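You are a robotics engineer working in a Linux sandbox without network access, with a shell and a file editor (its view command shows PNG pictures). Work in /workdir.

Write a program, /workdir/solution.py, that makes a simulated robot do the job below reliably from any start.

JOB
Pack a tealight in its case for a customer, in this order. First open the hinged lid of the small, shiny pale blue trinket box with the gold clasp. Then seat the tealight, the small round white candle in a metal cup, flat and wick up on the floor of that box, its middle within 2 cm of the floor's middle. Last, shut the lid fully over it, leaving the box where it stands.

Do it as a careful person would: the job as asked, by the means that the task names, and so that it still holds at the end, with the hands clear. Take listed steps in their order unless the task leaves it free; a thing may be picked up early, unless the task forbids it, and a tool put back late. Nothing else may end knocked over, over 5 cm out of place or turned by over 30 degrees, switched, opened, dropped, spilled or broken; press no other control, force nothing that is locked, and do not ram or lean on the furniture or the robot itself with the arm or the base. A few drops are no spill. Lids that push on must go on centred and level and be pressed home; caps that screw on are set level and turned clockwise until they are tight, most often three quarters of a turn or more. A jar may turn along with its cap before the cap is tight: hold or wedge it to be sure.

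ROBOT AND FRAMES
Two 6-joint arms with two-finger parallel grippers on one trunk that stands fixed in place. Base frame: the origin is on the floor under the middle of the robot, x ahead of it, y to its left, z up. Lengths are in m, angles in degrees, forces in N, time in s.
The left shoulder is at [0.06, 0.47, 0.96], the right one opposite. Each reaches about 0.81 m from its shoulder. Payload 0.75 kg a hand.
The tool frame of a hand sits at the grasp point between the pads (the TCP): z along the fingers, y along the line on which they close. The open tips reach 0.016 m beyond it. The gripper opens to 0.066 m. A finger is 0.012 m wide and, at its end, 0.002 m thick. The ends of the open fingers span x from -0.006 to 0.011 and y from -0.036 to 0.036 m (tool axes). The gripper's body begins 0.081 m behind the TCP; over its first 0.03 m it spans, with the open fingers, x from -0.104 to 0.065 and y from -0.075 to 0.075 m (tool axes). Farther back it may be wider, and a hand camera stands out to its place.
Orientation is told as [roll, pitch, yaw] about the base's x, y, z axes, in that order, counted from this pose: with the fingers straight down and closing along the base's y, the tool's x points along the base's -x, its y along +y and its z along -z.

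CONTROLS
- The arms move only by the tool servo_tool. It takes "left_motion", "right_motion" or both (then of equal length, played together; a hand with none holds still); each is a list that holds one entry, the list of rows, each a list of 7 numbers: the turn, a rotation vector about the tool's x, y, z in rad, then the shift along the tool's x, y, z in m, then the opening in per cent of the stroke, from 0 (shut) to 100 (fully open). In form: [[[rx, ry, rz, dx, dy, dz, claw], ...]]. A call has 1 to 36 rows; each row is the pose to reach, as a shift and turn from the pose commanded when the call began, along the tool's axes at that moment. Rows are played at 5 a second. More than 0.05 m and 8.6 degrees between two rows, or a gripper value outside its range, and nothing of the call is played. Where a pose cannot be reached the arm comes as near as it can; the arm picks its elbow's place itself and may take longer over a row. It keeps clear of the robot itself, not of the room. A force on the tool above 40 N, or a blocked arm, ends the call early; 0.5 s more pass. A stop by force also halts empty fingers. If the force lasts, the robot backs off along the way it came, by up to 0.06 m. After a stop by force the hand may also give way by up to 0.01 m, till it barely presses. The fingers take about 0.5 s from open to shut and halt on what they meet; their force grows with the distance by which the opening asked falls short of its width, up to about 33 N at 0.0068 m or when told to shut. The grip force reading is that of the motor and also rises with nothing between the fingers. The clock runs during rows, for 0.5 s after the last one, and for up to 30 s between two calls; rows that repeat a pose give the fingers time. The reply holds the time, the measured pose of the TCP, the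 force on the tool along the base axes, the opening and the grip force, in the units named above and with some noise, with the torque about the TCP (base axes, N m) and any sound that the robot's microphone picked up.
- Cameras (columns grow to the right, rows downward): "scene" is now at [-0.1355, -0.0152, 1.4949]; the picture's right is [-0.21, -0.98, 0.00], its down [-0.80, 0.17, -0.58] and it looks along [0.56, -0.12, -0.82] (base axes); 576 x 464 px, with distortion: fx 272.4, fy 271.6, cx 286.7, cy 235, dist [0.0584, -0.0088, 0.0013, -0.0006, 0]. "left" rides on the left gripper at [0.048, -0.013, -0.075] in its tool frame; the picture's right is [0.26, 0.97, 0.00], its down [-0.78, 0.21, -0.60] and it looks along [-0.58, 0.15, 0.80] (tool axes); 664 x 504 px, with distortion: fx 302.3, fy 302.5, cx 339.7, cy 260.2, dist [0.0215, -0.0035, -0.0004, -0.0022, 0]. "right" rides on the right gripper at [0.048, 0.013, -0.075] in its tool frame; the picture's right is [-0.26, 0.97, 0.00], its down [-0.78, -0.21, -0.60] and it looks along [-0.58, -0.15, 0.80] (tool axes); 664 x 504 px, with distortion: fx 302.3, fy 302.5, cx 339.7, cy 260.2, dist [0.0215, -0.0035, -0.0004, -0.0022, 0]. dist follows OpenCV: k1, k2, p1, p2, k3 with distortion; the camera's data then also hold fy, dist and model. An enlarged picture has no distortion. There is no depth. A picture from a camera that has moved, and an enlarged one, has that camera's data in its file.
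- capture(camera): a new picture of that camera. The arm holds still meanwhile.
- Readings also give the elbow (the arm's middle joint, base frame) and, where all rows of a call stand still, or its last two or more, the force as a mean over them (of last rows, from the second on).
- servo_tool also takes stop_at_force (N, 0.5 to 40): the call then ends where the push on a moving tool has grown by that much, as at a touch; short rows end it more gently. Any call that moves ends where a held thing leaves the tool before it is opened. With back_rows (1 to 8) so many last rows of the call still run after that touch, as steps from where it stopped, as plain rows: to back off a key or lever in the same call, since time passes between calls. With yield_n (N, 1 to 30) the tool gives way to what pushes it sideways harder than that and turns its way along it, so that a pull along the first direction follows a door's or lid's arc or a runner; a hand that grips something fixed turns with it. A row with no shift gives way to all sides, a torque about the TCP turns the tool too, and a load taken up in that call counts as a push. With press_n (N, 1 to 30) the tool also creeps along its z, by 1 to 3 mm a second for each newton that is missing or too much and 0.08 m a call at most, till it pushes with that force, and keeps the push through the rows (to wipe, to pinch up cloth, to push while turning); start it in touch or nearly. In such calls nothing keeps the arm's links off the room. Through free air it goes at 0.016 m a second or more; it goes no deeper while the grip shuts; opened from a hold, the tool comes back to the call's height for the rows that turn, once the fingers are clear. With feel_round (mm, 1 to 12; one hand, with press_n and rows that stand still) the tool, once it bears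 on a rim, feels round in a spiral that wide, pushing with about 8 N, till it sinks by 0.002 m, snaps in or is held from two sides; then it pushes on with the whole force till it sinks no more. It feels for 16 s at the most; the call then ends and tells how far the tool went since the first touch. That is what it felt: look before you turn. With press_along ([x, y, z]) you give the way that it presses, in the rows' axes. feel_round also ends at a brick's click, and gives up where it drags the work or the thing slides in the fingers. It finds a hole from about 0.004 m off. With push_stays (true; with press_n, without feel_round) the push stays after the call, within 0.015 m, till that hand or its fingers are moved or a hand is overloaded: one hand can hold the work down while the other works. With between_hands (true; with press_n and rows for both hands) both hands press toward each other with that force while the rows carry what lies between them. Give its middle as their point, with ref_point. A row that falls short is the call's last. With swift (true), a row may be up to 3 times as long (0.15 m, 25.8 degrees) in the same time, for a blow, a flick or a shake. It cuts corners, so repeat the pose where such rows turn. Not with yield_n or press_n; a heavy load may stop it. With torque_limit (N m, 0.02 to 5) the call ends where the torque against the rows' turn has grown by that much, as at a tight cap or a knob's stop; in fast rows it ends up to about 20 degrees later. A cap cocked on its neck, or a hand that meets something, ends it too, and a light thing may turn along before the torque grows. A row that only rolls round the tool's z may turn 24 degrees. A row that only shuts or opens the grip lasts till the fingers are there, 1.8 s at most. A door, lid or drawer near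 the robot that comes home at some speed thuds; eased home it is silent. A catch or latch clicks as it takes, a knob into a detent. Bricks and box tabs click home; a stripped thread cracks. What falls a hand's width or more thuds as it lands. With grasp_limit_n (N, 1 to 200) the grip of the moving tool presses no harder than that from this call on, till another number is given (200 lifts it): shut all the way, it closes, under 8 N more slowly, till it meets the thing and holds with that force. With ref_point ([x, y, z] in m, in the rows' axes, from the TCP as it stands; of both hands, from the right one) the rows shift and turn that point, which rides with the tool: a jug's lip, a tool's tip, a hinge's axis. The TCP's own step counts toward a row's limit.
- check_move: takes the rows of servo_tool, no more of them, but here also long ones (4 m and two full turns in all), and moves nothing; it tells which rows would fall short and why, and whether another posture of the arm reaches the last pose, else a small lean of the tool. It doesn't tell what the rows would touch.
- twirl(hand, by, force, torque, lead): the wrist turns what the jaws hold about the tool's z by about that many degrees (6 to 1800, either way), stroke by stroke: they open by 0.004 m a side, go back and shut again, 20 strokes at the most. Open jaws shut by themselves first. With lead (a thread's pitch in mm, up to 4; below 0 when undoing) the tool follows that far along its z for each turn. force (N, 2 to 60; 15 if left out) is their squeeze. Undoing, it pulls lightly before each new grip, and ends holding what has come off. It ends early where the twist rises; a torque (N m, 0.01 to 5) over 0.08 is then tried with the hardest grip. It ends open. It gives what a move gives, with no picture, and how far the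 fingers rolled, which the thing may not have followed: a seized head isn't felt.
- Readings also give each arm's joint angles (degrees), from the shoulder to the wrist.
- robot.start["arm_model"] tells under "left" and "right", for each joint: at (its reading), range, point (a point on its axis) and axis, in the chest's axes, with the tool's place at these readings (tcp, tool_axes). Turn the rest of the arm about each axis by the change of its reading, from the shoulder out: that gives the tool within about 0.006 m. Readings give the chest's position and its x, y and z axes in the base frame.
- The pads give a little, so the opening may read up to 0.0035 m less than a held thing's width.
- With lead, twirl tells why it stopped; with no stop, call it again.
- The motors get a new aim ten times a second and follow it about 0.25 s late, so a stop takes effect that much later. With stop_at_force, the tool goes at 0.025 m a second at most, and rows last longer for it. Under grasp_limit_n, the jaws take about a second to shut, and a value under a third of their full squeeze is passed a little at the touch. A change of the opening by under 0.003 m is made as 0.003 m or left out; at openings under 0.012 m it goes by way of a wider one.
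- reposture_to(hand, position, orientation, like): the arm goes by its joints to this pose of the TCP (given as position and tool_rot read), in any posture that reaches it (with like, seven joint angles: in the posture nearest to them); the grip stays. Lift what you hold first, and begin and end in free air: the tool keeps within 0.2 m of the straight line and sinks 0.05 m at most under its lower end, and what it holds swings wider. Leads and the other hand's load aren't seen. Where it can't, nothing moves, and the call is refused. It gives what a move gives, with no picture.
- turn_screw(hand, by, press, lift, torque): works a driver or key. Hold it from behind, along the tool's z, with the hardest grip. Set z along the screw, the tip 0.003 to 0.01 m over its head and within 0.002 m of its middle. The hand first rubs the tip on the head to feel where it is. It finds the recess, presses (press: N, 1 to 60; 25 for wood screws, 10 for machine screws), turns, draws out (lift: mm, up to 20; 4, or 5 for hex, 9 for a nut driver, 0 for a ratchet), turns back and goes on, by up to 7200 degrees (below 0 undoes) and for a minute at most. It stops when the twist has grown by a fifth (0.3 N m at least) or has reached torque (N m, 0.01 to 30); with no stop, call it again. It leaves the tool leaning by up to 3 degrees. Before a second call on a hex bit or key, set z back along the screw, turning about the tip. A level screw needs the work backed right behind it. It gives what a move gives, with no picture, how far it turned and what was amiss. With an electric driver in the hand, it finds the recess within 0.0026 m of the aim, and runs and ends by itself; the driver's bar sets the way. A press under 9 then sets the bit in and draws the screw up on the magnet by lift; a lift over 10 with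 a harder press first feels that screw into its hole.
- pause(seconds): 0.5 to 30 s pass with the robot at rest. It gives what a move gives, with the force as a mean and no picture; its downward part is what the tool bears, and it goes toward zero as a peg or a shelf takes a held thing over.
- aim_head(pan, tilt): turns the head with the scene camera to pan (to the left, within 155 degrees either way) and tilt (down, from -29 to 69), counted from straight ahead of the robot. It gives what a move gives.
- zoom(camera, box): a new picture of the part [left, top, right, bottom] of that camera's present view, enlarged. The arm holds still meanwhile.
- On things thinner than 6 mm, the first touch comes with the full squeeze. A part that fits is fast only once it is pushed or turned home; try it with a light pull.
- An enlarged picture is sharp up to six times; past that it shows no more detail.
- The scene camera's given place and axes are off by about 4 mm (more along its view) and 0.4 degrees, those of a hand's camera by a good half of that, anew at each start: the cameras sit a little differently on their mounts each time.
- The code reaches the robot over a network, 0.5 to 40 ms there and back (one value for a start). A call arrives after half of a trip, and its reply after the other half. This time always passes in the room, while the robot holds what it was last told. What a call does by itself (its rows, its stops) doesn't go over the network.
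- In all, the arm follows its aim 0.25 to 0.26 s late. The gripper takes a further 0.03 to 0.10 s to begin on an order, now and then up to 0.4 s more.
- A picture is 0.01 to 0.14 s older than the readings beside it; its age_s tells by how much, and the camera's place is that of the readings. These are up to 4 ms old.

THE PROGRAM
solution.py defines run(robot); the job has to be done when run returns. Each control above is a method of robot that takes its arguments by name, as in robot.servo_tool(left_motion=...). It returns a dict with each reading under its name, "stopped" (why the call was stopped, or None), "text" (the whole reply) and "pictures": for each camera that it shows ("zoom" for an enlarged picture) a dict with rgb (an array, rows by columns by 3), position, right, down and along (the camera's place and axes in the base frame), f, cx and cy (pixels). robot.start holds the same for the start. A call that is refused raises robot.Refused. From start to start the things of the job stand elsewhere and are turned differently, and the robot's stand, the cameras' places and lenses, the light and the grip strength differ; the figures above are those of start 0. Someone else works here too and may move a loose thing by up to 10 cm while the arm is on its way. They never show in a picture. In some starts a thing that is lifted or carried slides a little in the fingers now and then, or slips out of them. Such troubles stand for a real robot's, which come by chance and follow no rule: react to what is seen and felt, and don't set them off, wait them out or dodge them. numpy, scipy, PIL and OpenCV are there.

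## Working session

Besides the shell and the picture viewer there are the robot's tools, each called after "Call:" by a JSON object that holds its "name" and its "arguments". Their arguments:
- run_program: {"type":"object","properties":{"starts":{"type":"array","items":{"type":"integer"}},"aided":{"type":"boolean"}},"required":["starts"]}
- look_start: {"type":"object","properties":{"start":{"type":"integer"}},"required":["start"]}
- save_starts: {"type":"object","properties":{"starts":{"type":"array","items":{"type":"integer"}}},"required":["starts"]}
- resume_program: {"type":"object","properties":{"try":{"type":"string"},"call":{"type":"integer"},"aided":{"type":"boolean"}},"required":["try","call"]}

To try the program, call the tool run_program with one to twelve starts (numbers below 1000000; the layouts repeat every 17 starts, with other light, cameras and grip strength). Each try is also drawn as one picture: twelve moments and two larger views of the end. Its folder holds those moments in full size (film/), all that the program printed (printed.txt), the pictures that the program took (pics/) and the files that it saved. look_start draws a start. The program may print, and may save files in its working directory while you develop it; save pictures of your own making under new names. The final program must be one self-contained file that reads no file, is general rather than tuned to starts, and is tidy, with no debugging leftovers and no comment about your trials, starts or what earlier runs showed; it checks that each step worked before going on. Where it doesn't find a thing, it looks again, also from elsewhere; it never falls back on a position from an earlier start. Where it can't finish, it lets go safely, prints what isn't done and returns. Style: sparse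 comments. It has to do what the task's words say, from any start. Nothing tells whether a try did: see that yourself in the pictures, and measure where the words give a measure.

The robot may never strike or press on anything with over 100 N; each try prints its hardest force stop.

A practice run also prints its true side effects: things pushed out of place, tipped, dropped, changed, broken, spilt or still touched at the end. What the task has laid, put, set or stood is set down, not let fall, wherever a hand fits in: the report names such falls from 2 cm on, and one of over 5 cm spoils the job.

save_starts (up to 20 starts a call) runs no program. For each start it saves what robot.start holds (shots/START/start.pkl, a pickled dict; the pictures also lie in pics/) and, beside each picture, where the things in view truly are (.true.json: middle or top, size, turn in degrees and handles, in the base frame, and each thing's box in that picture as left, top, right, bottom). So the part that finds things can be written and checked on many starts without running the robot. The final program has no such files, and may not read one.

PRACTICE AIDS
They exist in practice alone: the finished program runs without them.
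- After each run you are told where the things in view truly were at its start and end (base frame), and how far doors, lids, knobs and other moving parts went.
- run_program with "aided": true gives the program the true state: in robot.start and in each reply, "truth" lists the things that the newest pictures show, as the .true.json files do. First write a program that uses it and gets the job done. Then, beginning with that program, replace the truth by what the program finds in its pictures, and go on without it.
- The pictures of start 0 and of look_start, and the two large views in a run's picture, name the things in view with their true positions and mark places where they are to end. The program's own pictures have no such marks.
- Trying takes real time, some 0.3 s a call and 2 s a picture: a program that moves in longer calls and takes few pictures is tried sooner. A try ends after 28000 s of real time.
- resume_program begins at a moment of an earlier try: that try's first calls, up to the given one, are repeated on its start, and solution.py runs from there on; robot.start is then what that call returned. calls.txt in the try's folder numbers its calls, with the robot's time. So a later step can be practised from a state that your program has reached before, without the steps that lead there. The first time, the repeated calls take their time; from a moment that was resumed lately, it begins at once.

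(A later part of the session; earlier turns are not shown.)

```bash
cd /workdir/dev; cat p2.py p3.py
```

```text
# ---------------------------------------------------------------- arms

def transposed(axes):
    return np.swapaxes(axes, -1, -2)


def placed(points, position, axes):
    """The points of one frame at each of several poses."""
    return position[..., None, :] + points @ transposed(axes)


def angle_between(a, b):
    return np.degrees(np.arccos(np.clip((unit(a) * unit(b)).sum(-1), -1, 1)))


class Arm:
    """One arm, with what has been learnt of its joints' slack and of where its hand truly is."""

    UPPER, FORE, HAND = 0.3059, 0.300, 0.1997
    SLACK = np.array([[0.15, 2.3, 0.7, 0.3, 0.35, 0.25], [-0.15, 0.25, -0.25, -0.25, -0.3, -0.25]])
    DOUBT = np.array([1.2, 0.8, 1.2, 3.0, 2.0, 2.5, 0.004, 0.004, 0.002])

    def __init__(self, robot, name):
        self.robot, self.name = robot, name
        self.side = 1 if name == "left" else -1
        self.shoulder = np.array([0.06, 0.47 * self.side, 0.96])
        self.offsets, self.shift = np.zeros(6), np.zeros(3)
        self.distrust()
        self.parked = False
        self.load = None
        self.opening = STROKE
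        self.way_out = None
        self.note(robot.start)
        self.aim = self.joints.copy()
        self.home = self.inverse(self.shoulder + [0.24, 0, 0.21], FINGERS_DOWN)[0]
        self.lens = View(robot.start["pictures"][name])
        position, axes = self.pose()
        self.lens.eye, self.lens.axes = (self.lens.eye - position) @ axes, axes.T @ self.lens.axes
        self.align_lens()

    def distrust(self):
        self.slack, self.doubt, self.sighted = self.SLACK.copy(), np.diag(self.DOUBT ** 2), False

    def note(self, reply):
        q = reply[self.name + "_joint angles"]
        self.joints = np.array([-self.side * q[0], q[1] + 11.23, q[3] - 11.23,
                                -self.side * q[4], q[5], -self.side * q[6]])
        self.gap = reply[self.name + "_finger_gap"]

    def links(self, joints):
        """Elbow, wrist and the tool's axes as the motors read them."""
        q = np.moveaxis(joints, -1, 0)
        upper, fore = turn("ZY", q[0], q[1]), turn("ZY", q[0], q[1] + q[2])
        elbow = self.shoulder + self.UPPER * upper[..., 2]
        return elbow, elbow + self.FORE * fore[..., 2], fore @ turn("ZYZ", *q[3:])

    def read_pose(self, joints):
        _, wrist, axes = self.links(joints)
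        return wrist + self.HAND * axes[..., 2], axes

    def pose(self, joints=None):
        position, axes = self.read_pose((self.joints if joints is None else joints) + self.offsets)
        return position + self.shift, axes

    def correct(self, position, axes, noise):
        """Learn the joints' offsets from a sighting of where the hand truly is (a Kalman step)."""
        def apart(p, R):
            return np.concatenate([p - origin, Rotation.from_matrix(R @ frame.T).as_rotvec(degrees=True)], -1)

        origin, frame = self.pose()
        slopes = np.c_[apart(*self.pose(self.joints + 0.01 * np.eye(6))).T / 0.01, np.eye(6, 3)]
        self.doubt += np.diag((self.DOUBT * np.repeat([0.1, 0.5], [6, 3])) ** 2)
        gain = self.doubt @ slopes.T @ np.linalg.inv(slopes @ self.doubt @ slopes.T + np.diag(noise) ** 2)
        change = gain @ apart(position, axes)
        self.offsets, self.shift = self.offsets + change[:6], self.shift + change[6:]
        self.doubt -= gain @ slopes @ self.doubt

    def inverse(self, position, axes):
        """Joint angles for a true pose, and how far the wrist then is from the shoulder."""
        wrist = position - self.shift - self.HAND * axes[..., 2] - self.shoulder
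        stretch = length(wrist)
        bend = np.arccos(np.clip((stretch ** 2 - self.UPPER ** 2 - self.FORE ** 2)
                                 / (2 * self.UPPER * self.FORE), -1, 0.99))
        lean = np.arccos(wrist[..., 2] / stretch) - np.arctan2(self.FORE * np.sin(bend),
                                                               self.UPPER + self.FORE * np.cos(bend))
        pan = np.arctan2(wrist[..., 1], wrist[..., 0])
        rest = transposed(turn("ZY", np.degrees(pan), np.degrees(lean + bend))) @ axes
        joints = [pan, lean, bend, np.arctan2(rest[..., 1, 2], rest[..., 0, 2]),
                  np.arccos(np.clip(rest[..., 2, 2], -1, 1)), np.arctan2(rest[..., 2, 1], -rest[..., 2, 0])]
        return np.degrees(np.stack(joints, -1)) - self.offsets, stretch

    def subdivided(self, way, step, degrees):
        position, axes = self.read_pose(way)
        turns = np.degrees(Rotation.from_matrix(transposed(axes[:-1]) @ axes[1:]).magnitude())
        turns = np.maximum(turns, np.abs(np.diff(way, axis=0)).max(1))
        counts = np.ceil(np.maximum(length(np.diff(position, axis=0)) / step, turns / degrees) + 1e-9)
        return np.vstack([np.linspace(a, b, int(n) + 1)[1:] for a, b, n in zip(way, way[1:], counts)])

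    def play(self, aims, **options):
        for first in range(0, len(aims), 36):
            part = aims[first:first + 36]
            (origin, frame), (position, axes) = self.read_pose(self.aim), self.read_pose(part)
            rows = np.c_[Rotation.from_matrix(frame.T @ axes).as_rotvec(), (position - origin) @ frame,
                         np.full(len(part), min(100, 100 * self.opening / STROKE))]
            reply = self.robot.servo_tool(**{self.name + "_motion": [rows.tolist()]}, **options)
            self.note(reply)
            self.aim = part[-1]
            if reply["stopped"]:
                self.aim = self.joints
                raise (Slip if "left the tool" in reply["stopped"] else Setback)(reply["stopped"])

    def follow(self, way, step=0.025, stride=0.045):
        """Go through these joint angles, aiming beyond them by each joint's slack."""
        aims, last = [self.aim], self.joints
        heading = np.full(6, -1)
        for goal in self.subdivided(np.vstack([self.joints, way]), step, 7):
            moves = np.abs(goal - last) > 0.06
            heading = np.where(moves, goal > last, heading)
            aims.append(np.where(moves, goal - self.slack[heading, range(6)], aims[-1]))
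            last = np.where(moves, goal, last)
        self.play(self.subdivided(np.array(aims + aims[-1:]), stride, 8))
        return heading

    def settle(self, way, step=0.025, tolerance=0.0013):
        """Follow the way and correct its end till the readings agree."""
        goal, misses = way[-1], [np.full(3, np.inf)]
        for attempt in range(4):
            heading = self.follow([goal], step, 0.013) if attempt else self.follow(way, step)
            for j in np.flatnonzero(heading >= 0):
                k = heading[j], j
                felt = np.clip(self.joints[j] - self.aim[j], self.SLACK[k] - 0.9, self.SLACK[k] + 0.9)
                self.slack[k] += 0.7 * (felt - self.slack[k])
            misses.append(self.pose()[0] - self.pose(goal)[0])
            if length(misses[-1]) < tolerance:
                return
            far = length(misses[-1]) > tolerance + 0.005
            if far and length(misses[-1] - misses[-2]) < 0.002:
                break
        if far:
            self.distrust()
            raise Setback(f"the {self.name} hand did not get where it was sent")

    def open_to(self, gap):
        self.opening = gap
        self.play(np.tile(self.aim, (3, 1)))

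    def grip(self, force, width):
        self.opening = 0.0
        for _ in range(3):
            self.play(np.tile(self.aim, (4, 1)), grasp_limit_n=force)
            if self.gap < width + 0.001:
                break
        if not self.holds(width):
            raise Setback(f"the {self.name} hand did not get a good hold")

    def holds(self, width):
        return -0.005 < self.gap - width < 0.003

    def reposture(self, joints):
        position, axes = self.read_pose(joints)
        angles = Rotation.from_matrix(axes @ FINGERS_DOWN).as_euler("xyz", degrees=True)
        self.note(self.robot.reposture_to(hand=self.name, position=position.tolist(), orientation=angles.tolist()))
        self.aim = joints

    def align_lens(self):
        """Find where the camera sits on its mount from the outline of the open fingers."""
        points, normals = [], []
        for side in (-1, 1):
            front, back = finger_corners(self.gap, side, np.arange(0.003, 0.04, 0.003))[:2]
            tip = np.linspace(*finger_corners(self.gap, side, [0.0])[1:3, 0], 9)
            for edge, normal in ((front, (1, 0.3 * side, 0)), (back, (-1, -0.5 * side, 0)), (tip, (0, -side, 0.5))):
                points.append(edge)
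                normals.append(np.tile(unit(np.array(normal)), (len(edge), 1)))
        fit = fit_rigid(self.lens, self.lens.darkness, np.vstack(points), np.vstack(normals), np.zeros(3), np.eye(3),
                        [0.003] * 3 + [0] * 3, (25, 15, 8, 5, 4), 0.5)
        if fit.score > 0.3:
            self.lens.eye = self.lens.eye - fit.position

    def blind_spots(self, load=None):
        """What the fingers and their load hide from the hand's camera."""
        shapes = [finger_corners(self.gap, side, np.arange(0, 0.08, 0.006)).reshape(-1, 3) for side in (-1, 1)]
        return outline_mask(self.lens, shapes + ([] if load is None else [load]), 6)

    def look(self):
        view = View(self.robot.capture(camera=self.name)["pictures"][self.name])
        position, axes = self.pose()
        view.eye, view.axes = position + axes @ self.lens.eye, axes @ self.lens.axes
        view.hidden = self.blind_spots()
        return view


# ---------------------------------------------------------------- planning

def over(value, limit, scale):
    return (np.maximum(value - limit, 0) / scale) ** 2


def search(cost, starts, spread, near=None):
    """Minimise a cost that takes many candidates at once, from the best few starts or close to near."""
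    random = np.random.default_rng(0)
    pool = np.array(starts if near is None else [near], float)
    costs = np.concatenate([cost(pool[k:k + 100]) for k in range(0, len(pool), 100)])
    for k, (kept, tries) in enumerate([(12, 8)] * 4 + [(4, 15)] * 4 + [(2, 25)] * 4):
        best = np.argsort(costs)[:kept]
        steps = random.normal(size=(len(best), tries, len(spread))) * spread * 0.82 ** k
        trial = np.hstack([pool[best, None], pool[best, None] + steps])
        scores = cost(trial.reshape(-1, len(spread))).reshape(len(best), -1)
        if near is not None:
            scores += 0.5 * length((trial - near) / (spread + 1e-9)) ** 2
        pool, costs = trial[range(len(best)), scores.argmin(1)], scores.min(1)
    return costs.min(), pool[costs.argmin()]


def candle_points(top, axes):
    rim = ring(12) * CANDLE_RADIUS
    return placed(np.vstack([rim, rim - UP * CANDLE_HEIGHT]), top, axes)


def box_corners(box):
    signs = np.array(list(product((-1, 1), repeat=3)))
    return [placed(placed(signs * part.half, part.centre, part.axes), box.position, box.axes)
            for part in box_parts(box.lid)]


class Clutter:
    """Distances to whatever else stands on the counter, judged from its outline in an overview."""

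    CELL, TALLEST = 0.01, 0.125

    def __init__(self, view, box, shapes):
        plan = plan_grid(WORK_MIDDLE, WORK_HALF, self.CELL)
        self.origin = plan[0, 0]
        levels = np.arange(0, 0.25, self.CELL)
        cells = plan[:, :, None] + levels[:, None] * UP
        bare = bare_counter(view, box.position).astype(np.float32)
        known = outline_mask(view, shapes, 8)
        self.bare = view.read(bare, plan, 0) > 0.5
        covered = view.read(np.maximum(bare, known), cells, 1) < 0.5
        footing = ndimage.binary_opening(covered[..., 0] & (np.cumsum(self.bare, 0) > 1), np.ones((3, 3)))
        labels = ndimage.label(footing)[0]
        footing &= np.bincount(labels.ravel())[labels] > 30
        solid = np.logical_and.accumulate(covered, 2) & footing[..., None] & (levels < self.TALLEST)
        self.distances = ndimage.distance_transform_edt(~solid, self.CELL) - self.CELL / 2

    def distance(self, points):
        index = np.moveaxis((points - self.origin) / self.CELL, -1, 0)
        return ndimage.map_coordinates(self.distances, index, order=1, mode="nearest")

    def free_spots(self, margin):
        spots = np.argwhere(ndimage.distance_transform_edt(self.bare, self.CELL) > margin)
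        return self.origin + np.c_[spots * self.CELL, np.zeros(len(spots))]


class Planner:
    """Chooses hand poses that are within reach and clear of everything."""

    def __init__(self):
        self.box = self.clutter = None

    def box_distance(self, points, lid):
        local = (points - self.box.position) @ self.box.axes
        body, top, plate, tab = box_parts(0)
        outside = block_distance(local, body.centre, body.half)
        hollow = block_distance(local, UP * BOX[2], BOX - [WALL, WALL, -1])
        on_lid = (local - HINGE) @ turn("Y", -np.asarray(lid, float)) + HINGE
        cover = np.minimum(block_distance(on_lid, top.centre, top.half - top.rounding) - top.rounding,
                           block_distance(on_lid, plate.centre, plate.half))
        return np.minimum(np.maximum(outside, -hollow), cover), block_distance(on_lid, tab.centre, tab.half)

    def room(self, arm, joints, gap, load=None, lid=None):
        """The least clearance of hand, load and forearm. With lid given, the clasp may be touched."""
        position, axes = arm.pose(joints)
        shape = hand_points(gap)
        elbow, wrist, _ = arm.links(joints)
        groups = [(placed(shape, position, axes), 0.06 * (0.016 - shape[:, 2])),
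                  (np.moveaxis(np.linspace(elbow, wrist, 10), 0, -2), 0.035)]
        if load is not None:
            groups.append((placed(load, position, axes), 0))
        rooms = []
        for points, padding in groups:
            box, tab = self.box_distance(points, self.box.lid if lid is None else lid)
            others = np.minimum(self.clutter.distance(points), points[..., 2] - COUNTER + 0.008)
            rooms.append((np.minimum(others, box if lid is not None else np.minimum(box, tab)) - padding).min(-1))
        return np.min(rooms, 0)

    def penalty(self, arm, position, axes, gap, wanted, **scene):
        """What speaks against each series of poses; the last axis runs along the series."""
        joints, stretch = arm.inverse(position, axes)
        lean, bend, roll = joints[..., 1], joints[..., 4], joints[..., 5]
        strain = (over(stretch, 0.57, 0.01) + over(stretch, 0.597, 0.0006) + over(lean, 73, 1)
                  + over(bend, 116, 1) + over(-bend, -15, 1) + over(np.abs(roll), 162, 1.2)
                  + over(np.abs(joints[..., 3]), 80, 5)).max(-1) + over(np.ptp(roll, axis=-1), 120, 1)
        hopeful = strain < strain.min() + 150
        crowding = np.full(len(strain), 100.0)
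        room = self.room(arm, joints[hopeful], gap, **scene)
        crowding[hopeful] = (over(-room, -wanted, 0.002) + over(-room, -0.3 * wanted, 0.0005)).max(-1)
        return strain + crowding

    def route(self, arm, goal, wanted):
        """Joint angles from here to the goal, raised at the shoulder wherever that is needed."""
        way = np.linspace(arm.joints, goal, 21)
        lifts = np.arange(0, 36, 1.5)
        raised = way[:, None] - lifts[:, None] * np.eye(6)[1]
        room = self.room(arm, raised, arm.gap, arm.load)
        share = np.linspace(0, 0.05, len(way))
        wanted = np.minimum(wanted, np.minimum(room[0, 0] + 3 * share, room[-1, 0] + 3 * share[::-1]))
        need = lifts[np.minimum(room - wanted[:, None], -1e-6).argmax(1)]
        way[:, 1] -= ndimage.maximum_filter1d(need, 3)
        return np.vstack([way, goal])

    def outward(self, lids):
        return (self.box.axes @ turn("Y", -lids))[..., 0]

    def off_clasp(self, lids, axes):
        """The step that takes the fingers clear of the clasp."""
        return 0.025 * unit((0.4 + 4 * lids[:, None] / LID_OPEN) * self.outward(lids) - axes[..., 2])

    def swinging(self, x, lids):
        """Poses that pinch the clasp's edges, with a pose off the clasp at either end.

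        x holds the hand's lean at the start, middle and end, its twist at both ends, and its facing.
        """
        lids = np.r_[lids[0], lids, lids[-1]]
        share = lids / LID_OPEN
        lean = x[:, :3] @ np.array([(1 - share) * (1 - 2 * share), 4 * share * (1 - share), share * (2 * share - 1)])
        twist = x[:, 3:5] @ np.array([1 - share, share])
        axes = self.box.axes @ turn("YXY", -lids, twist, lids + lean) @ turn("Z", x[:, 5:6]) @ FINGERS_DOWN
        position = self.box.position + (HINGE + turn("Y", -lids) @ (TAB - HINGE)) @ self.box.axes.T - axes @ PAD
        position[:, [0, -1]] += self.off_clasp(lids, axes)[:, [0, -1]]
        return position, axes

    def swing(self, arm, lids, near=None):
        """How to carry the lid by its clasp through these angles."""
        few = np.linspace(lids[0], lids[-1], 7)
        wanted = np.r_[0.009, np.full(len(few), 0.003), 0.009]

        def cost(x):
            manner = (((x[:, 3:5] / 4) ** 2).sum(1) + ((x[:, 0] - x[:, 2] - 30) / 40) ** 2
                      + ((x[:, 0] - 15) / 25) ** 2 + ((x[:, 0] - 2 * x[:, 1] + x[:, 2]) / 15) ** 2
                      + 3 * (x[:, 5] == 0) - 2 * arm.sighted)
            return manner + self.penalty(arm, *self.swinging(x, few), TAB_WIDTH + 0.006, wanted,
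                                         lid=np.r_[few[0], few, few[-1]])

        starts = [(a, (a + b) / 2, b, twist, twist, facing) for a in range(-30, 50, 15) for b in range(-50, 70, 22)
                  for twist in (-8, 8) for facing in (0, 180)]
        value, x = search(cost, starts, np.array([7, 7, 7, 4, 4, 0]), near)
        return Plan(value, arm, x, *(series[0] for series in self.swinging(x[None], lids)))

    def lowering(self, arm, x, foot, load=None):
        """Poses on the way down to a tealight that stands, or is to stand, at foot.

        x holds yaw, tilt, roll, a lean toward the shoulder at the top, and an offset from foot.
        """
        axes = tool_axes(*x.T[:3])
        tips = np.vstack([finger_corners(2 * CANDLE_RADIUS, side, [0.0])[:, 0] for side in (-1, 1)])
        if load is None:
            middle, height = PAD, 0.0035 - (axes[:, 2] @ tips.T).min(1)
        else:
            middle, height = load.mean(0), -(axes[:, 2] @ np.vstack([load, tips]).T).min(1)
        middle_at = foot + np.c_[x[:, 4:], height + axes[:, 2] @ middle]
        share = np.linspace(1, 0, 4)
        about = unit(np.cross(foot - arm.shoulder, UP))
        leans = Rotation.from_rotvec(np.outer(x[:, 3:4] * share, about), degrees=True).as_matrix()
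        axes = leans.reshape(-1, len(share), 3, 3) @ axes[:, None]
        rise = 0.056 if self.in_box(foot) else 0.045
        return middle_at[:, None] + np.outer(share, rise * UP) - axes @ middle, axes

    def handling(self, arm, foot, taking, tilt=None, near=None):
        """How to take the tealight at foot or set it down there; tilt is that of a matching grasp."""
        load = None if taking else arm.load
        gap = STROKE if taking and not self.in_box(foot) else RELEASE_GAP

        def cost(x):
            position, axes = self.lowering(arm, x, foot, load)
            manner = (x[:, 3] / 6) ** 2 + (length(x[:, 4:]) / 0.003) ** 2
            if load is not None:
                manner += (angle_between(axes[:, -1] @ (load[0] - load[12]), UP) / 5) ** 2
                manner += (length(axes[:, 0, :, 0] - arm.pose()[1][:, 0])) ** 2
            else:
                manner += (x[:, 2] / 4) ** 2 + over(np.abs(x[:, 1]), 35, 4)
                manner += ((x[:, 1] - 15) / 20) ** 2 if tilt is None else ((x[:, 1] - tilt) / 4) ** 2
            return manner + self.penalty(arm, position, axes, gap, 0.009)

        starts = list(product(range(-180, 180, 15), range(-30, 50, 10), [0], [4], [0], [0]))
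        leeway = 0 if taking else 0.003
        value, x = search(cost, starts, np.array([10, 6, 4, 3, leeway, leeway]), near)
        return Plan(value, arm, x, *(series[0] for series in self.lowering(arm, x[None], foot, load)))

    def in_box(self, point):
        return bool((np.abs((point - self.box.position) @ self.box.axes)[:2] < BOX[:2]).all())

    def viewpoint(self, arm, position, axes, spot):
        """A pose close to this one from which the hand's camera sees the spot, or else the box."""
        arm.lens.hidden = arm.blind_spots()
        body, top, _, tab = box_corners(self.box)
        marks = np.vstack([body[1::2], top[1::2], tab[1::2]]) if spot is None else spot + 0.03 * ring(12)
        lid_up = self.box.axes @ turn("Y", -self.box.lid)[:, 2]

        def poses(x):
            return position + x[:, :3], axes @ turn("YX", x[:, 3], x[:, 4])

        def cost(x):
            p, R = poses(x)
            seen = arm.lens.open_at((marks - p[:, None]) @ R).mean(1)
            manner = (length(x[:, :3]) / 0.04) ** 2 + (length(x[:, 3:]) / 7) ** 2 + over(-seen, -0.95, 0.08)
            if spot is None:
                rise = unit(p + R @ arm.lens.eye - top.mean(0)) @ lid_up
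                manner += over(-np.abs(rise), -0.45, 0.12)
            return manner + self.penalty(arm, p[:, None], R[:, None], arm.gap, 0.03)

        starts = [(x, y, z, lean, 0) for x, y in product((-0.06, 0, 0.06), repeat=2)
                  for z in (0.02, 0.06, 0.1) for lean in (-15, 0, 15)]
        _, x = search(cost, starts, np.array([0.02, 0.02, 0.02, 6, 4]))
        return arm.inverse(*poses(x[None]))[0][0]
```

```bash
cd /workdir/dev; cat p4.py
```

```text
# ---------------------------------------------------------------- the job

def cheapest(plans):
    return min(plans, key=lambda plan: plan.cost)


def clearest(fits):
    return max(fits, key=lambda fit: fit.score)


def is_candle(view, fit):
    wick = min(wick_contrast(view, fit.position, fit.axes), 0.4)
    return fit.seen > 30 and wick > 0.1 and fit.score + wick > 0.85


class Job(Planner):
    HEAD_POSES = ((6, 48), (-16, 52), (28, 50))

    def __init__(self, robot):
        super().__init__()
        self.robot = robot
        self.arms = [Arm(robot, name) for name in ("left", "right")]
        self.head = self.scene = None
        self.candle = None
        self.seated = False

    # Looking with the head

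    def zoom(self, point, half):
        reach = half * self.scene.pixels_per_metre(point) * np.array([1, 0.8])
        middle = np.clip(self.scene.project(point), reach, self.scene.size - reach)
        box = [int(v) for v in np.r_[middle - reach, middle + reach]]
        return View(self.robot.zoom(camera="scene", box=box)["pictures"]["zoom"])

    def overviews(self):
        """Pictures of the counter, each with the middle of the area that it shows."""
        for pan, tilt in self.HEAD_POSES:
            if self.head != (pan, tilt):
                self.robot.aim_head(pan=pan, tilt=tilt)
                self.head, self.scene = (pan, tilt), View(self.robot.capture(camera="scene")["pictures"]["scene"])
            middle = WORK_MIDDLE + [0, 0.012 * (pan - self.HEAD_POSES[0][0]), 0]
            yield self.zoom(middle, 0.44), middle

    def box_near(self, guess, lids):
        view = self.zoom(guess.position + 0.05 * UP, 0.17)
        fit = clearest(fit_box(view, guess.position, guess.axes, lid, guess.position,
                               [0.02, 0.02, 0.004, 0, 0, 10, 8 if lid else 3], (24, 16, 10, 6, 4, 3)) for lid in lids)
        ray = fit.position - view.eye
        return view, fit._replace(position=view.eye + ray * (COUNTER - view.eye[2]) / ray[2],
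                                  lid=min(fit.lid, LID_OPEN) if fit.lid > 6 else 0.0)

    def find_box(self):
        if self.box:
            _, fit = self.box_near(self.box, np.linspace(0, LID_OPEN, 11))
            if fit.score > 0.5:
                self.box = fit
                return
        lids = (0, 70, 88, LID_OPEN) if self.box else (0,)
        for overview, middle in self.overviews():
            guess = clearest(box_guesses(overview, middle, WORK_HALF, lid)[0] for lid in lids)
            view, fit = self.box_near(guess, np.linspace(0, LID_OPEN, 11) if self.box else [0])
            if fit.score < 0.5:
                continue
            if fit.lid < 20:
                axes = max((fit.axes, fit.axes @ turn("Z", 180)), key=lambda a: clasp_contrast(view, fit.position, a))
                _, fit = self.box_near(fit._replace(axes=axes), [0])
            self.box = fit
            return
        raise Setback("the trinket box is not to be seen")

    def candle_in(self, overview, middle):
        for guess in candle_guesses(overview, middle + UP * CANDLE_HEIGHT, WORK_HALF, 3):
            view = self.zoom(guess, 0.1)
            fit = fit_candle(view, guess, np.eye(3), [0.01, 0.01, 0, 0, 0, 0], (14, 9, 6, 4))
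            if is_candle(view, fit):
                self.note_candle(fit.position)
                return True
        return False

    def note_candle(self, point):
        self.candle = np.r_[point[:2], COUNTER + FLOOR * self.in_box(point)]

    def find_candle(self):
        for k, (overview, middle) in enumerate(self.overviews()):
            found = self.candle_in(overview, middle)
            if k == 0 and (self.box.lid == 0 or self.clutter is None):
                shapes = [candle_points(self.candle + UP * CANDLE_HEIGHT, np.eye(3))] if found else []
                self.clutter = Clutter(overview, self.box, box_corners(self.box) + shapes)
            if found:
                return
        behind = self.box.position + 0.12 * unit((self.box.position - self.scene.eye) * [1, 1, 0])
        for spot in ([] if self.candle is None else [self.candle]) + [self.box.position, behind]:
            if self.candle_from_above(spot):
                return
        raise Setback("no tealight that stands wick up is to be seen")

    # Looking with a hand

    def candle_from_above(self, spot):
        arm = min(self.arms, key=lambda arm: length(spot - arm.shoulder))
        outward = spot - arm.shoulder
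        axes = tool_axes(np.degrees(np.arctan2(outward[1], outward[0])), 0)
        self.travel(arm, self.viewpoint(arm, spot + 0.14 * UP, axes, spot))
        view = arm.look()
        for guess in candle_guesses(view, spot + UP * CANDLE_HEIGHT, (0.2, 0.2)):
            fit = fit_candle(view, guess, np.eye(3), [0.01] * 3 + [0] * 3, (10, 6, 4, 3))
            if is_candle(view, fit):
                self.note_candle(fit.position)
                return True
        return False

    def sight_box(self, arm, view, rough):
        """Learn where the hand is from how the box looks to it; returns the size of the correction."""
        position, axes = arm.pose()
        box = self.box
        if arm.load is not None:
            view.hidden = arm.blind_spots(arm.load)
        if rough:
            offsets, shift, reaches = np.vstack([np.zeros(3), 0.016 * ring(6)]), 0.012, (30, 20, 12, 8, 5, 3)
        else:
            offsets, shift, reaches = np.zeros((1, 3)), 0.004, (20, 12, 8, 5, 3)
        doubt = [shift] * 3 + [0.7 if arm.sighted else 3] * 3 + [0 if box.lid == 0 else 3 if rough else 1]
        fits = [fit_box(view, box.position + offset, box.axes, box.lid, position + offset, doubt, reaches)
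                for offset in offsets @ view.axes.T]
        likely = 0.04 if arm.sighted else 0.07
        fit = max(fits, key=lambda fit: fit.score - (length(fit.position - box.position) / likely) ** 2)
        if fit.score < 0.4 or length(fit.position - box.position) > likely / 2:
            arm.distrust()
            raise Setback("the box is not where it was")
        spin = box.axes @ fit.axes.T
        arm.correct(box.position + spin @ (position - fit.position), spin @ axes, [0.001] * 3 + [0.6] * 3)
        arm.sighted = True
        self.box = box._replace(lid=min(fit.lid, LID_OPEN + 0.5))
        return length(arm.pose()[0] - position)

    def sight_candle(self, arm, view, rough):
        if self.in_box(self.candle):
            self.sight_box(arm, view, rough)
        top = self.candle + UP * CANDLE_HEIGHT
        for guess in [top] + candle_guesses(view, top, (0.06, 0.06), 3):
            fit = fit_candle(view, guess, np.eye(3), [0.01] * 3 + [2, 2, 0], (20, 12, 8, 5, 3))
            if is_candle(view, fit):
                before, axes = arm.pose()
                if not self.in_box(fit.position):
                    arm.correct(before + UP * (top[2] - fit.position[2]), axes, [1, 1, 0.002, 90, 90, 90])
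                position, turned = arm.pose()
                self.note_candle(position + turned @ axes.T @ (fit.position - before))
                return length(fit.position - top)
        raise Setback("the tealight is not where it was")

    def sight_load(self, arm, view):
        """Check that the tealight is still held, and find how it lies between the fingers."""
        if not arm.holds(2 * CANDLE_RADIUS):
            raise Setback("the tealight has slipped from the fingers")
        position, axes = arm.pose()
        rim = arm.load[:12]
        frame = axes @ np.c_[unit(rim[0] - rim[6]), unit(rim[3] - rim[9]), unit(rim[0] - arm.load[12])]
        fit = fit_candle(view, position + axes @ rim.mean(0), frame, [0.004] * 3 + [6] * 3, (30, 20, 12, 8, 5, 3))
        if fit.score > 0.6:
            arm.load = (candle_points(fit.position, fit.axes) - position) @ axes

    # Moving

    def travel(self, arm, joints):
        for other in self.arms:
            if other is not arm:
                self.park(other)
        arm.parked = False
        arm.settle(self.route(arm, joints, 0.04 if arm.load is None else 0.022), tolerance=0.004)

    def park(self, arm):
        if not arm.parked:
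            if self.clutter:
                arm.follow(self.route(arm, arm.home, 0.05), 0.04)
            arm.reposture(arm.home)
            arm.parked = True

    def survey(self, plan, gap, sight, spot=None):
        """Look at the spot, or else at the box, from near the start of the plan."""
        arm = plan.arm
        if arm.opening != gap:
            arm.open_to(gap)
        self.travel(arm, self.viewpoint(arm, plan.position[0], plan.axes[0], spot))
        sight(arm, arm.look(), True)

    def line_up(self, plan, planning, sight):
        """Bring the hand to the start of the plan, and fit the plan to what its camera sees."""
        arm, change = plan.arm, np.inf
        for _ in range(4):
            if plan.cost > 500:
                raise Setback("no hand can get there safely")
            if change < 0.008:
                return plan
            self.travel(arm, arm.inverse(plan.position[0], plan.axes[0])[0])
            change = sight(arm, arm.look(), False)
            plan = planning(arm, plan.x)
        raise Setback("the hand could not be lined up")

    def back_off(self, arm):
        if arm.way_out is not None:
            way, arm.way_out = arm.way_out, None
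            arm.settle(way, 0.015, 0.01)

    def swing_lid(self, last):
        def angles():
            lids = self.box.lid + (last - self.box.lid) * np.sin(np.linspace(0, np.pi / 2, 34)) ** 2
            return lids if last > 0 else np.r_[lids[lids > 12], np.arange(min(12, lids[0]), last - 0.1, -0.75)]

        def planning(arm, near=None):
            return self.swing(arm, angles(), near)

        plan = cheapest(map(planning, self.arms))
        self.survey(plan, RELEASE_GAP, self.sight_box)
        if planning(plan.arm, plan.x).cost > 50:
            plan = cheapest(map(planning, self.arms))
            self.survey(plan, RELEASE_GAP, self.sight_box)
        plan = self.line_up(planning(plan.arm, plan.x), planning, self.sight_box)
        arm, lids = plan.arm, angles()
        way = arm.inverse(plan.position, plan.axes)[0]
        arm.way_out = way[:1]
        beside = plan.position[1] + 0.005 * self.outward(lids[0])
        arm.settle([way[0], arm.inverse(beside, plan.axes[1])[0]], 0.012, 0.003)
        arm.settle(way[1:2], 0.012)
        arm.grip(PINCH_FORCE, TAB_WIDTH)
        reached = 0
        while reached < len(lids) - 1:
            try:
                arm.follow(way[reached + 2:-1], 0.012)
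                reached = len(lids) - 1
            except Slip:
                reached = max(reached + 1, length(plan.position[1:-1] - arm.pose()[0]).argmin())
                if not arm.holds(TAB_WIDTH):
                    raise
            finally:
                position, axes = arm.pose()
                self.box = self.box._replace(lid=max(lids[reached], 0.0))
                arm.way_out = arm.inverse(position + self.off_clasp(lids[[reached]], axes), axes)[0]
        arm.open_to(0.042)
        self.back_off(arm)

    def pick_up(self, arm, tilt):
        def planning(arm, near=None):
            return self.handling(arm, self.candle, True, tilt, near)

        inside = self.in_box(self.candle)
        self.survey(planning(arm), RELEASE_GAP + 0.004 if inside else STROKE, self.sight_candle,
                    None if inside else self.candle)
        plan = self.line_up(planning(arm), planning, self.sight_candle)
        way = arm.inverse(plan.position, plan.axes)[0]
        arm.way_out = way[-2::-1]
        arm.settle(way, 0.012)
        arm.grip(GRIP_FORCE, 2 * CANDLE_RADIUS)
        position, axes = arm.pose()
        arm.load = (candle_points(self.candle + UP * CANDLE_HEIGHT, np.eye(3)) - position) @ axes
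        self.back_off(arm)
        self.sight_load(arm, arm.look())
        if arm.load[:, 2].mean() > 0.0168:
            raise Setback("the tealight has slid toward the fingertips")

    def set_down(self, arm, foot):
        def planning(arm, near=None):
            return self.handling(arm, foot, False, None, near)

        def sight(arm, view, rough):
            self.sight_load(arm, view)
            return self.sight_box(arm, view, rough) if self.in_box(foot) else 0.0

        plan = self.line_up(planning(arm), planning, sight)
        way = arm.inverse(plan.position, plan.axes)[0]
        arm.way_out = way[-2::-1]
        arm.settle(way[:-1], 0.012, 0.002)
        for height in np.arange(-0.002 if self.in_box(foot) else 0.008, -0.015, -0.003):
            arm.follow(arm.inverse(plan.position[-1:] + height * UP, plan.axes[-1:])[0], 0.005)
            if arm.pose()[0][2] > plan.position[-1, 2] + height + 0.0025:
                break
        arm.open_to(RELEASE_GAP)
        self.candle, arm.load = foot, None
        self.back_off(arm)

    def hand_over_spot(self, giver, taker, tilt):
        """A free place on the counter that both hands reach."""
        spots = self.clutter.free_spots(0.04)
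        spots = spots[self.box_distance(spots + 0.07 * UP, self.box.lid)[0] > 0.055]
        chosen = []
        for spot in spots[np.argsort(np.maximum(length(spots - giver.shoulder), length(spots - taker.shoulder)))]:
            if len(chosen) < 6 and all(length(spot - other) > 0.04 for other in chosen):
                chosen.append(spot)
        if not chosen:
            raise Setback("there is no room to pass the tealight on")
        plans = [(self.handling(giver, spot, True), self.handling(taker, spot, True, tilt), spot) for spot in chosen]
        give, _, spot = min(plans, key=lambda entry: entry[0].cost + entry[1].cost)
        return spot, give.x[1]

    def seat_candle(self):
        floor = self.box.position + UP * FLOOR
        puts = [self.handling(arm, floor, False) for arm in self.arms]
        takes = [self.handling(put.arm, self.candle, True, put.x[1]) for put in puts]
        detour = [40 + take.cost for take in takes[::-1]]
        k = int(np.argmin([put.cost + min(take.cost, extra) for put, take, extra in zip(puts, takes, detour)]))
        arm, other, tilt = self.arms[k], self.arms[1 - k], puts[k].x[1]
        if takes[k].cost > detour[k]:
            spot, giving_tilt = self.hand_over_spot(other, arm, tilt)
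            self.pick_up(other, giving_tilt)
            self.set_down(other, spot)
        self.survey(puts[k], STROKE, self.sight_box)
        self.pick_up(arm, tilt)
        self.set_down(arm, floor)
        self.sight_candle(arm, arm.look(), False)
        if length(self.candle - floor) > 0.012:
            raise Setback("the tealight is off the middle of the floor")
        self.seated = True

    def let_go(self):
        """Free the hands after a setback, without dropping anything."""
        for arm in self.arms:
            if arm.load is not None and arm.holds(2 * CANDLE_RADIUS):
                self.back_off(arm)
                self.set_down(arm, self.candle)
            elif not arm.parked:
                arm.load = None
                arm.open_to(max(arm.opening, RELEASE_GAP))
                self.back_off(arm)
            self.park(arm)

    def advance(self):
        """Look at how things stand and do the next step; returns True when none is left."""
        for arm in self.arms:
            self.park(arm)
        self.find_box()
        is_open = self.box.lid > 80
        if self.seated and self.box.lid == 0:
            return True
        if self.seated:
            self.swing_lid(-1.5)
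            return False
        self.find_candle()
        if is_open:
            self.seat_candle()
        else:
            self.swing_lid(LID_OPEN - 1)
        return False

    def left_to_do(self):
        steps = ["open the lid", "seat the tealight", "shut the lid"]
        return ", ".join(steps[2 if self.seated else 1 if self.box and self.box.lid > 80 else 0:])


def run(robot):
    job = Job(robot)
    troubled = False
    for _ in range(TRIES):
        try:
            if troubled:
                job.let_go()
            troubled = False
            if job.advance():
                print("The tealight is packed and the lid is shut.")
                return
        except (Setback, robot.Refused) as trouble:
            print(f"Setback: {trouble}.")
            troubled = True
    try:
        job.let_go()
    except (Setback, robot.Refused) as trouble:
        print(f"Setback: {trouble}.")
    print(f"Not done: {job.left_to_do()}.")
```

```bash
cd /workdir; grep -l "Setback" runs/01[5-9]*/printed.txt runs/020*/printed.txt | while read f; do echo "$f: $(grep Setback $f | tr '\n' ' ' | cut -c1-230)"; done; cat dev/dbg.py; cat dev/ev.py; cat /tmp/sub.py
```

```text
runs/016_start10/printed.txt: Setback: the tealight is not where it was. 
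runs/016_start14/printed.txt: Setback: stopped in row 18 (left hand): the held thing left the tool; the commanded pose is now the measured one. 
runs/016_start16/printed.txt: Setback: no tealight that stands wick up is to be seen. Setback: no tealight that stands wick up is to be seen. Setback: no tealight that stands wick up is to be seen. Setback: no tealight that stands wick up is to be seen. Setbac
runs/016_start4/printed.txt: Setback: the right hand did not get a good hold. Setback: the right hand did not get a good hold. Setback: the right hand did not get a good hold. Setback: the right hand did not get a good hold. Setback: the right hand did not ge
runs/018_start36/printed.txt: Setback: the right hand did not get where it was sent. Setback: the box is not where it was. 
runs/018_start38/printed.txt: Setback: stopped in row 18 (left hand): the held thing left the tool; the commanded pose is now the measured one. 
runs/018_start39/printed.txt: Setback: the right hand did not get where it was sent. Setback: the right hand did not get where it was sent. Setback: the right hand did not get where it was sent. Setback: stopped in row 7 (left hand): the held thing left the to
runs/018_start49/printed.txt: Setback: the tealight is not where it was. 
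runs/019_start53/printed.txt: Setback: the tealight is not where it was. 
runs/019_start56/printed.txt: Setback: the tealight is not where it was. 
runs/019_start58/printed.txt: Setback: stopped in row 23 (right hand): the held thing left the tool; the commanded pose is now the measured one. 
runs/020_start74/printed.txt: Setback: stopped in row 4 (left hand): the force on the tool passed its limit at 40 N (the readings are from after the stop); the commanded pose is now the measured one. 
runs/020_start75/printed.txt: Setback: stopped in row 17 (left hand): the held thing left the tool; the commanded pose is now the measured one. 
runs/020_start76/printed.txt: Setback: stopped in row 19 (left hand): the held thing left the tool; the commanded pose is now the measured one. 


# ---------------------------------------------------------------- dev only
import pickle, traceback, time
np.set_printoptions(suppress=True, precision=1, linewidth=220)
LOG = []; MOVES = []; SAVED = []; OUT = open('dbg.txt', 'w'); NOW = [0.0, 0]; FITS = []
def say(*a): print(f'[{NOW[0]:5.1f} c{NOW[1]}]', *a, file=OUT, flush=True)
class Spy:
    def __init__(s, r): s.r = r; s.start = r.start; s.Refused = r.Refused
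    def __getattr__(s, n):
        def f(**k):
            o = getattr(s.r, n)(**k); NOW[0] = o.get('time_s', NOW[0]); NOW[1] += 1; LOG.append((n, k, o))
            if 'heard' in o['text'] or o['stopped']: say('!!', n, o['stopped'], [l for l in o['text'].split('\n') if 'heard' in l])
            return o
        return f
_fit_edges = fit_edges
def fit_edges(view, image, edges, *a):
    f = _fit_edges(view, image, edges, *a); FITS.append((view, edges, f)); return f
def overlay(tag):
    if not FITS: return
    view = FITS[-1][0]; im = view.rgb[..., ::-1].copy(); im[view.hidden > .5] = im[view.hidden > .5] // 2 + np.array([0, 0, 40], 'u1')
    best = {}
    SAVED.append((tag, NOW[1], {k: getattr(view, k) for k in ('rgb', 'eye', 'axes', 'focal', 'middle', 'dist')}, view.hidden > .5, [(getattr(e, '__qualname__', ''), tuple(f)) for v, e, f in FITS if v is view]))
    for v, e, f in FITS:
        key = getattr(e, '__qualname__', '')
        if v is view and (key not in best or f.score > best[key][1].score): best[key] = (e, f)
    txt = ''
    for key, (e, f) in best.items():
        P = e((view.eye - f.position) @ f.axes, f.lid)[0]
        for u in view.project(f.position + P @ f.axes.T): cv2.circle(im, tuple(int(round(x)) for x in u), 1, (0, 0, 255), -1)
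        txt += f' {f.score:.2f}/{f.seen:.0f}' + (f' lid {f.lid:.1f}' if 'box' in key else f' wick {wick_contrast(view, f.position, f.axes):.2f}')
    cv2.putText(im, txt, (5, im.shape[0] - 10), 0, .65, (0, 255, 0), 2); cv2.imwrite(f'o{NOW[1]:03d}_{tag}.jpg', im); FITS.clear()
    return txt
def wrap(cls, name, after):
    f = getattr(cls, name)
    def g(s, *a, **k):
        r = None
        try:
            r = f(s, *a, **k); return r
        finally: after(s, r, *a, **k)
    setattr(cls, name, g)
def rv(R): return np.degrees(Rotation.from_matrix(R).as_rotvec())
def cal(arm): return f'{arm.name[0]} shift {arm.shift*1e3} dq {arm.offsets}'
def yaw(R): return round(float(np.degrees(np.arctan2(R[1, 0], R[0, 0]))), 1)
wrap(Job, 'box_near', lambda s, r, *a: say('box_near', overlay('scene'), r and (r[1].position*1e3, yaw(r[1].axes))))
wrap(Job, 'candle_in', lambda s, r, *a: say('candle_in', r, overlay('cand'), s.candle is not None and s.candle*1e3))
wrap(Job, 'candle_from_above', lambda s, r, *a: say('above', r, overlay('above'), s.candle is not None and s.candle*1e3))
wrap(Job, 'sight_box', lambda s, r, arm, v, rough: say('sight_box', int(rough), overlay('box'), r and round(r*1e3, 1), cal(arm)))
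wrap(Job, 'sight_candle', lambda s, r, arm, v, rough: say('sight_candle', int(rough), overlay('candle'), r and round(r*1e3, 1), s.candle*1e3, 'rel', (s.candle-s.box.position)@s.box.axes*1e3, cal(arm)))
wrap(Job, 'sight_load', lambda s, r, arm, v: say('sight_load', overlay('load'), arm.load is not None and (arm.load.mean(0)*1e3, unit(arm.load[0]-arm.load[12])*57.3), 'gap', arm.gap))
wrap(Job, 'line_up', lambda s, r, *a: r and say('PLAN', r.arm.name, round(r.cost), r.x*np.where(np.abs(r.x) < .02, 1e3, 1), 'stretch', r.arm.inverse(r.position, r.axes)[1].max().round(3)))
wrap(Job, 'survey', lambda s, r, p, *a: say('survey', p.arm.name, round(p.cost)))
wrap(Job, 'hand_over_spot', lambda s, r, *a: say('spot', r and (r[0]*1e3, r[1])))
wrap(Arm, 'grip', lambda s, r, *a: say('grip', s.name, s.gap, LOG[-1][2][s.name+'_finger_force']))
wrap(Arm, 'open_to', lambda s, r, g: say('open', g, s.gap))
def _fol(s, r, way, step=.025, stride=0):
    MOVES.append((s.name, NOW[1], step, r, s.aim.copy(), s.joints.copy(), np.array(way[-1]), s.opening))
    if step <= .012: say('  follow', step, 'miss', (s.pose()[0]-s.pose(np.array(way[-1]))[0])*1e3, 'z', round(s.pose()[0][2]*1e3, 1), 'dq', s.joints-way[-1], 'gap', s.gap, 'F', LOG[-1][2][s.name+'_force'])
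wrap(Arm, 'follow', _fol)
_init = Setback.__init__
def _sb(s, m): say('SETBACK', m); _init(s, m)
Setback.__init__ = _sb
_run = run
def run(robot):
    try: _run(Spy(robot))
    except Exception: traceback.print_exc(file=OUT); traceback.print_exc(limit=-2)
    finally:
        say('end'); pickle.dump((robot.start, LOG), open('log.pkl', 'wb')); pickle.dump((MOVES, SAVED), open('dbg.pkl', 'wb'))
import pickle,glob,sys,numpy as np
for pat in sys.argv[1:]:
  for run in sorted(glob.glob(f'/workdir/runs/{pat}*')):
    st,LOG=pickle.load(open(run+'/log.pkl','rb'))
    piv=[];off=None;tilt=0;F=0
    for n,k,o in LOG:
        T={t['name']:t for t in o.get('truth',[])}
        L=T.get('blue trinket box lid')
        if L:
            piv.append(L['pivot']); x=np.cross([0,0,1],L['axis']); x/=np.linalg.norm(x); mid=np.array(L['pivot'])+.0445*x
            if 'tealight' in T: d=np.array(T['tealight']['centre'])-mid; off=(round(d@x*1e3),round(d@np.cross([0,0,1],x)*1e3),round(T['tealight']['centre'][2]*1e3))
    piv=np.array(piv)
    txt=open(run+'/dbg.txt').read()
    rel=[l.split('rel')[1].split(']')[0] for l in txt.split('\n') if 'rel [' in l][-1:]
    print(run.split('/')[-1],'off',off,'seen',rel,'moved',round(np.linalg.norm(piv[-1]-piv[0])*1e3) if len(piv) else None,'lift',round((piv[:,2].max()-.965)*1e3) if len(piv) else None,'thud',txt.count('thud'),'slip',txt.count('SETBACK stopped'),'sb',txt.count('SETBACK'))
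def sub(path, old, new):
    s=open('/workdir/dev/'+path).read(); assert s.count(old)==1,(path,old,s.count(old)); open('/workdir/dev/'+path,'w').write(s.replace(old,new))
def between(path, a, b, new):
    s=open('/workdir/dev/'+path).read(); i=s.index(a); j=s.index(b,i) if b else len(s); open('/workdir/dev/'+path,'w').write(s[:i]+new+s[j:])
```

```bash
cd /workdir; python3 dev/ev.py 019 020; for r in runs/020_start7[0-7]; do echo == $r; grep -B2 -A2 "thud" $r/dbg.txt | cut -c1-220; done
```

```text
019_start39 off (-3, -3, 933) seen [' [-1.4 -2.8  5. '] moved 9 lift 0 thud 0 slip 0 sb 0
019_start53 off (0, 1, 933) seen [' [0.8 1.9 5. '] moved 7 lift 0 thud 0 slip 0 sb 1
019_start55 off (-2, -1, 933) seen [' [-2.5 -0.3  5. '] moved 3 lift 0 thud 1 slip 0 sb 0
019_start56 off (-5, -3, 933) seen [' [-3.2 -1.9  5. '] moved 10 lift 0 thud 0 slip 0 sb 1
019_start58 off (-12, 1, 933) seen [' [-4.6  1.8  5. '] moved 11 lift 0 thud 1 slip 1 sb 1
019_start60 off (-6, 3, 933) seen [' [-4.6  3.4  5. '] moved 2 lift 0 thud 1 slip 0 sb 0
019_start61 off (-4, 3, 933) seen [' [-1.6  2.6  5. '] moved 2 lift 0 thud 1 slip 0 sb 0
019_start64 off (-1, 1, 933) seen [' [-1.2  0.1  5. '] moved 0 lift 0 thud 0 slip 0 sb 0
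019_start65 off (-3, 2, 933) seen [' [-2.   0.7  5. '] moved 1 lift 0 thud 1 slip 0 sb 0
019_start73 off (-4, -4, 933) seen [' [-3.6 -4.2  5. '] moved 5 lift 0 thud 1 slip 0 sb 0
020_start58 off (-2, 1, 933) seen [' [-0.9  1.7  5. '] moved 5 lift 0 thud 0 slip 0 sb 0
020_start66 off (-4, 2, 933) seen [' [-4.8  1.2  5. '] moved 2 lift 0 thud 1 slip 0 sb 0
020_start69 off (-9, 4, 933) seen [' [-4.1  4.8  5. '] moved 2 lift 0 thud 1 slip 0 sb 0
020_start70 off (1, 2, 933) seen [' [0.3 0.9 5. '] moved 2 lift 0 thud 0 slip 0 sb 0
020_start71 off (-6, 1, 933) seen [' [-2.3  0.7  5. '] moved 0 lift 0 thud 0 slip 0 sb 0
020_start74 off (1, -1, 933) seen [' [ 1.7 -0.6  5. '] moved 2 lift 1 thud 0 slip 1 sb 1
020_start75 off (1, -1, 933) seen [' [ 0.8 -1.3  5. '] moved 11 lift 0 thud 1 slip 1 sb 1
020_start76 off (2, 0, 933) seen [' [0.7 0.3 5. '] moved 1 lift 0 thud 1 slip 1 sb 1
020_start77 off (-3, 3, 933) seen [' [-1.   3.3  5. '] moved 5 lift 0 thud 0 slip 0 sb 0
020_start80 off (-7, -1, 933) seen [' [-5.  -1.3  5. '] moved 3 lift 0 thud 0 slip 0 sb 0
== runs/020_start70
== runs/020_start71
== runs/020_start74
== runs/020_start75
[ 29.4 c18]   follow 0.012 miss [ 0.1  0.6 -0.1] z 980.1 dq [ 0.1 -0.   0.1 -0.2  0.1  0.2] gap 0.0461 F [-22.7, 20.3, -5.8]
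[ 32.4 c19] grip left 0.0239 3.0
[ 36.5 c20] !! servo_tool stopped in row 17 (left hand): the held thing left the tool; the commanded pose is now the measured one ['heard: thud']
[ 36.5 c20] SETBACK stopped in row 17 (left hand): the held thing left the tool; the commanded pose is now the measured one
[ 36.5 c20]   follow 0.012 miss [  7.8  82.  -15.5] z 1048.2 dq [  5.7  -9.    4.4  32.7  15.6 -25.4] gap 0.0097 F [-3.7, 4.1, -2.8]
== runs/020_start76
[ 25.2 c17]   follow 0.012 miss [-0.  -0.9  0.9] z 982.4 dq [-0.  -0.2  0.2 -0.1 -0.4 -0.1] gap 0.046 F [4.7, -2.5, -4.2]
[ 28.2 c18] grip left 0.024 3.0
[ 32.8 c19] !! servo_tool stopped in row 19 (left hand): the held thing left the tool; the commanded pose is now the measured one ['heard: thud']
[ 32.8 c19] SETBACK stopped in row 19 (left hand): the held thing left the tool; the commanded pose is now the measured one
[ 32.8 c19]   follow 0.012 miss [ 50.4  53.5 -10.5] z 1062.0 dq [ 8.2 -0.1  1.7  1.3  3.5  8.2] gap 0.0057 F [2.2, -1.6, 1.8]
== runs/020_start77
```

```bash
cd /workdir; for r in runs/020_start66 runs/020_start69 runs/019_start55 runs/019_start60 runs/019_start61 runs/019_start65 runs/019_start73 runs/020_start70 runs/020_start71; do echo == $r; tail -12 $r/dbg.txt | grep -A5 "grip" | cut -c1-200; done
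```

```text
== runs/020_start66
[136.5 c63] grip left 0.0238 2.9
[146.5 c65] !! servo_tool None ['heard: thud']
[146.5 c65]   follow 0.012 miss [-2.6 -1.  -2. ] z 976.7 dq [-0.4  0.2  0.1  0.2  0.  -0.3] gap 0.0242 F [-1.0, 0.7, 4.0]
[148.0 c66] open 0.042 0.0421
[155.1 c70] box_near  0.93/198 lid 0.8 (array([354.1,  62.6, 920. ]), -158.7)
[155.1 c70] end
== runs/020_start69
[126.0 c61] grip left 0.0238 2.5
[136.0 c63]   follow 0.012 miss [-1.3  0.8  2.3] z 980.2 dq [-0.1 -0.5  0.5  0.  -0.1 -0.6] gap 0.0241 F [-4.6, 6.2, 2.1]
[137.3 c64] !! servo_tool None ['heard: thud']
[137.3 c64] open 0.042 0.0422
[144.4 c68] box_near  0.94/198 lid 0.6 (array([463.3, -40.9, 920. ]), 162.2)
[144.4 c68] end
== runs/019_start55
[124.1 c64] grip left 0.024 3.9
[134.1 c66] !! servo_tool None ['heard: thud']
[134.1 c66]   follow 0.012 miss [ 2.  -0.4  1.8] z 981.1 dq [ 0.3  0.2 -0.6 -0.5  0.1  0.1] gap 0.024 F [-18.3, 19.8, -5.5]
[135.4 c67] open 0.042 0.042
[142.5 c71] box_near  0.69/207 lid 0.1 (array([426.8,  46.8, 920. ]), 81.5)
[142.5 c71] end
== runs/019_start60
[123.1 c62] grip left 0.024 3.5
[133.2 c64] !! servo_tool None ['heard: thud']
[133.2 c64]   follow 0.012 miss [-1.4  0.   1.3] z 979.6 dq [-0.2 -0.4  0.5  0.4 -0.4 -0.4] gap 0.024 F [-1.4, 1.8, 5.1]
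[135.0 c65] open 0.042 0.0418
[142.1 c69] box_near  0.93/183 lid 0.9 (array([426.4, -14.2, 920. ]), 142.7)
[142.1 c69] end
== runs/019_start61
[138.3 c70] grip left 0.0238 3.2
[148.4 c72] !! servo_tool None ['heard: thud']
[148.4 c72]   follow 0.012 miss [-0.5 -0.6 -0.1] z 978.0 dq [-0.   0.2 -0.3  0.1  0.4 -0.3] gap 0.0238 F [-6.7, 7.7, -0.3]
[150.1 c73] open 0.042 0.0418
[157.3 c77] box_near  0.81/200 lid 0.7 (array([401.6, -43. , 920. ]), 99.0)
[157.3 c77] end
== runs/019_start65
[123.1 c63] grip left 0.0238 4.1
[133.1 c65] !! servo_tool None ['heard: thud']
[133.1 c65]   follow 0.012 miss [-1.6 -0.3 -1.2] z 977.1 dq [-0.1 -0.1  0.4 -0.1 -0.3  0. ] gap 0.0239 F [-2.8, 1.7, 3.9]
[134.4 c66] open 0.042 0.0419
[141.5 c70] box_near  0.92/197 lid 0.6 (array([432.5, -16.8, 920. ]), 167.8)
[141.5 c70] end
== runs/019_start73
[115.8 c58] grip right 0.0241 3.6
[125.9 c60] !! servo_tool None ['heard: thud']
[125.9 c60]   follow 0.012 miss [2.  1.6 2.8] z 981.6 dq [-0.  -0.2  0.1 -0.1 -0.9  0. ] gap 0.0238 F [9.2, 12.9, 14.0]
[127.2 c61] open 0.042 0.0415
[134.4 c65] box_near  0.87/184 lid -0.2 (array([431. ,   1.2, 920. ]), 51.4)
[134.4 c65] end
== runs/020_start70
[180.5 c85] grip right 0.0239 3.3
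[190.6 c87]   follow 0.012 miss [0.5 0.9 0.1] z 979.3 dq [ 0.   0.4 -0.7  0.   0.4  0.1] gap 0.0239 F [-2.2, -3.2, 6.8]
[191.9 c88] open 0.042 0.0419
[199.3 c92] box_near  0.86/184 lid -0.3 (array([411.7, -71.8, 920. ]), 55.2)
[199.3 c92] end
== runs/020_start71
[128.7 c63] grip left 0.0239 3.5
[138.8 c65]   follow 0.012 miss [-0.5 -0.4  2.3] z 980.5 dq [-0.  -0.3  0.1 -0.2 -0.2  0.3] gap 0.0239 F [2.4, 0.0, 8.2]
[140.5 c66] open 0.042 0.0422
[147.6 c70] box_near  0.91/183 lid 0.6 (array([453.1,  -8.2, 920. ]), 125.3)
[147.6 c70] end
```

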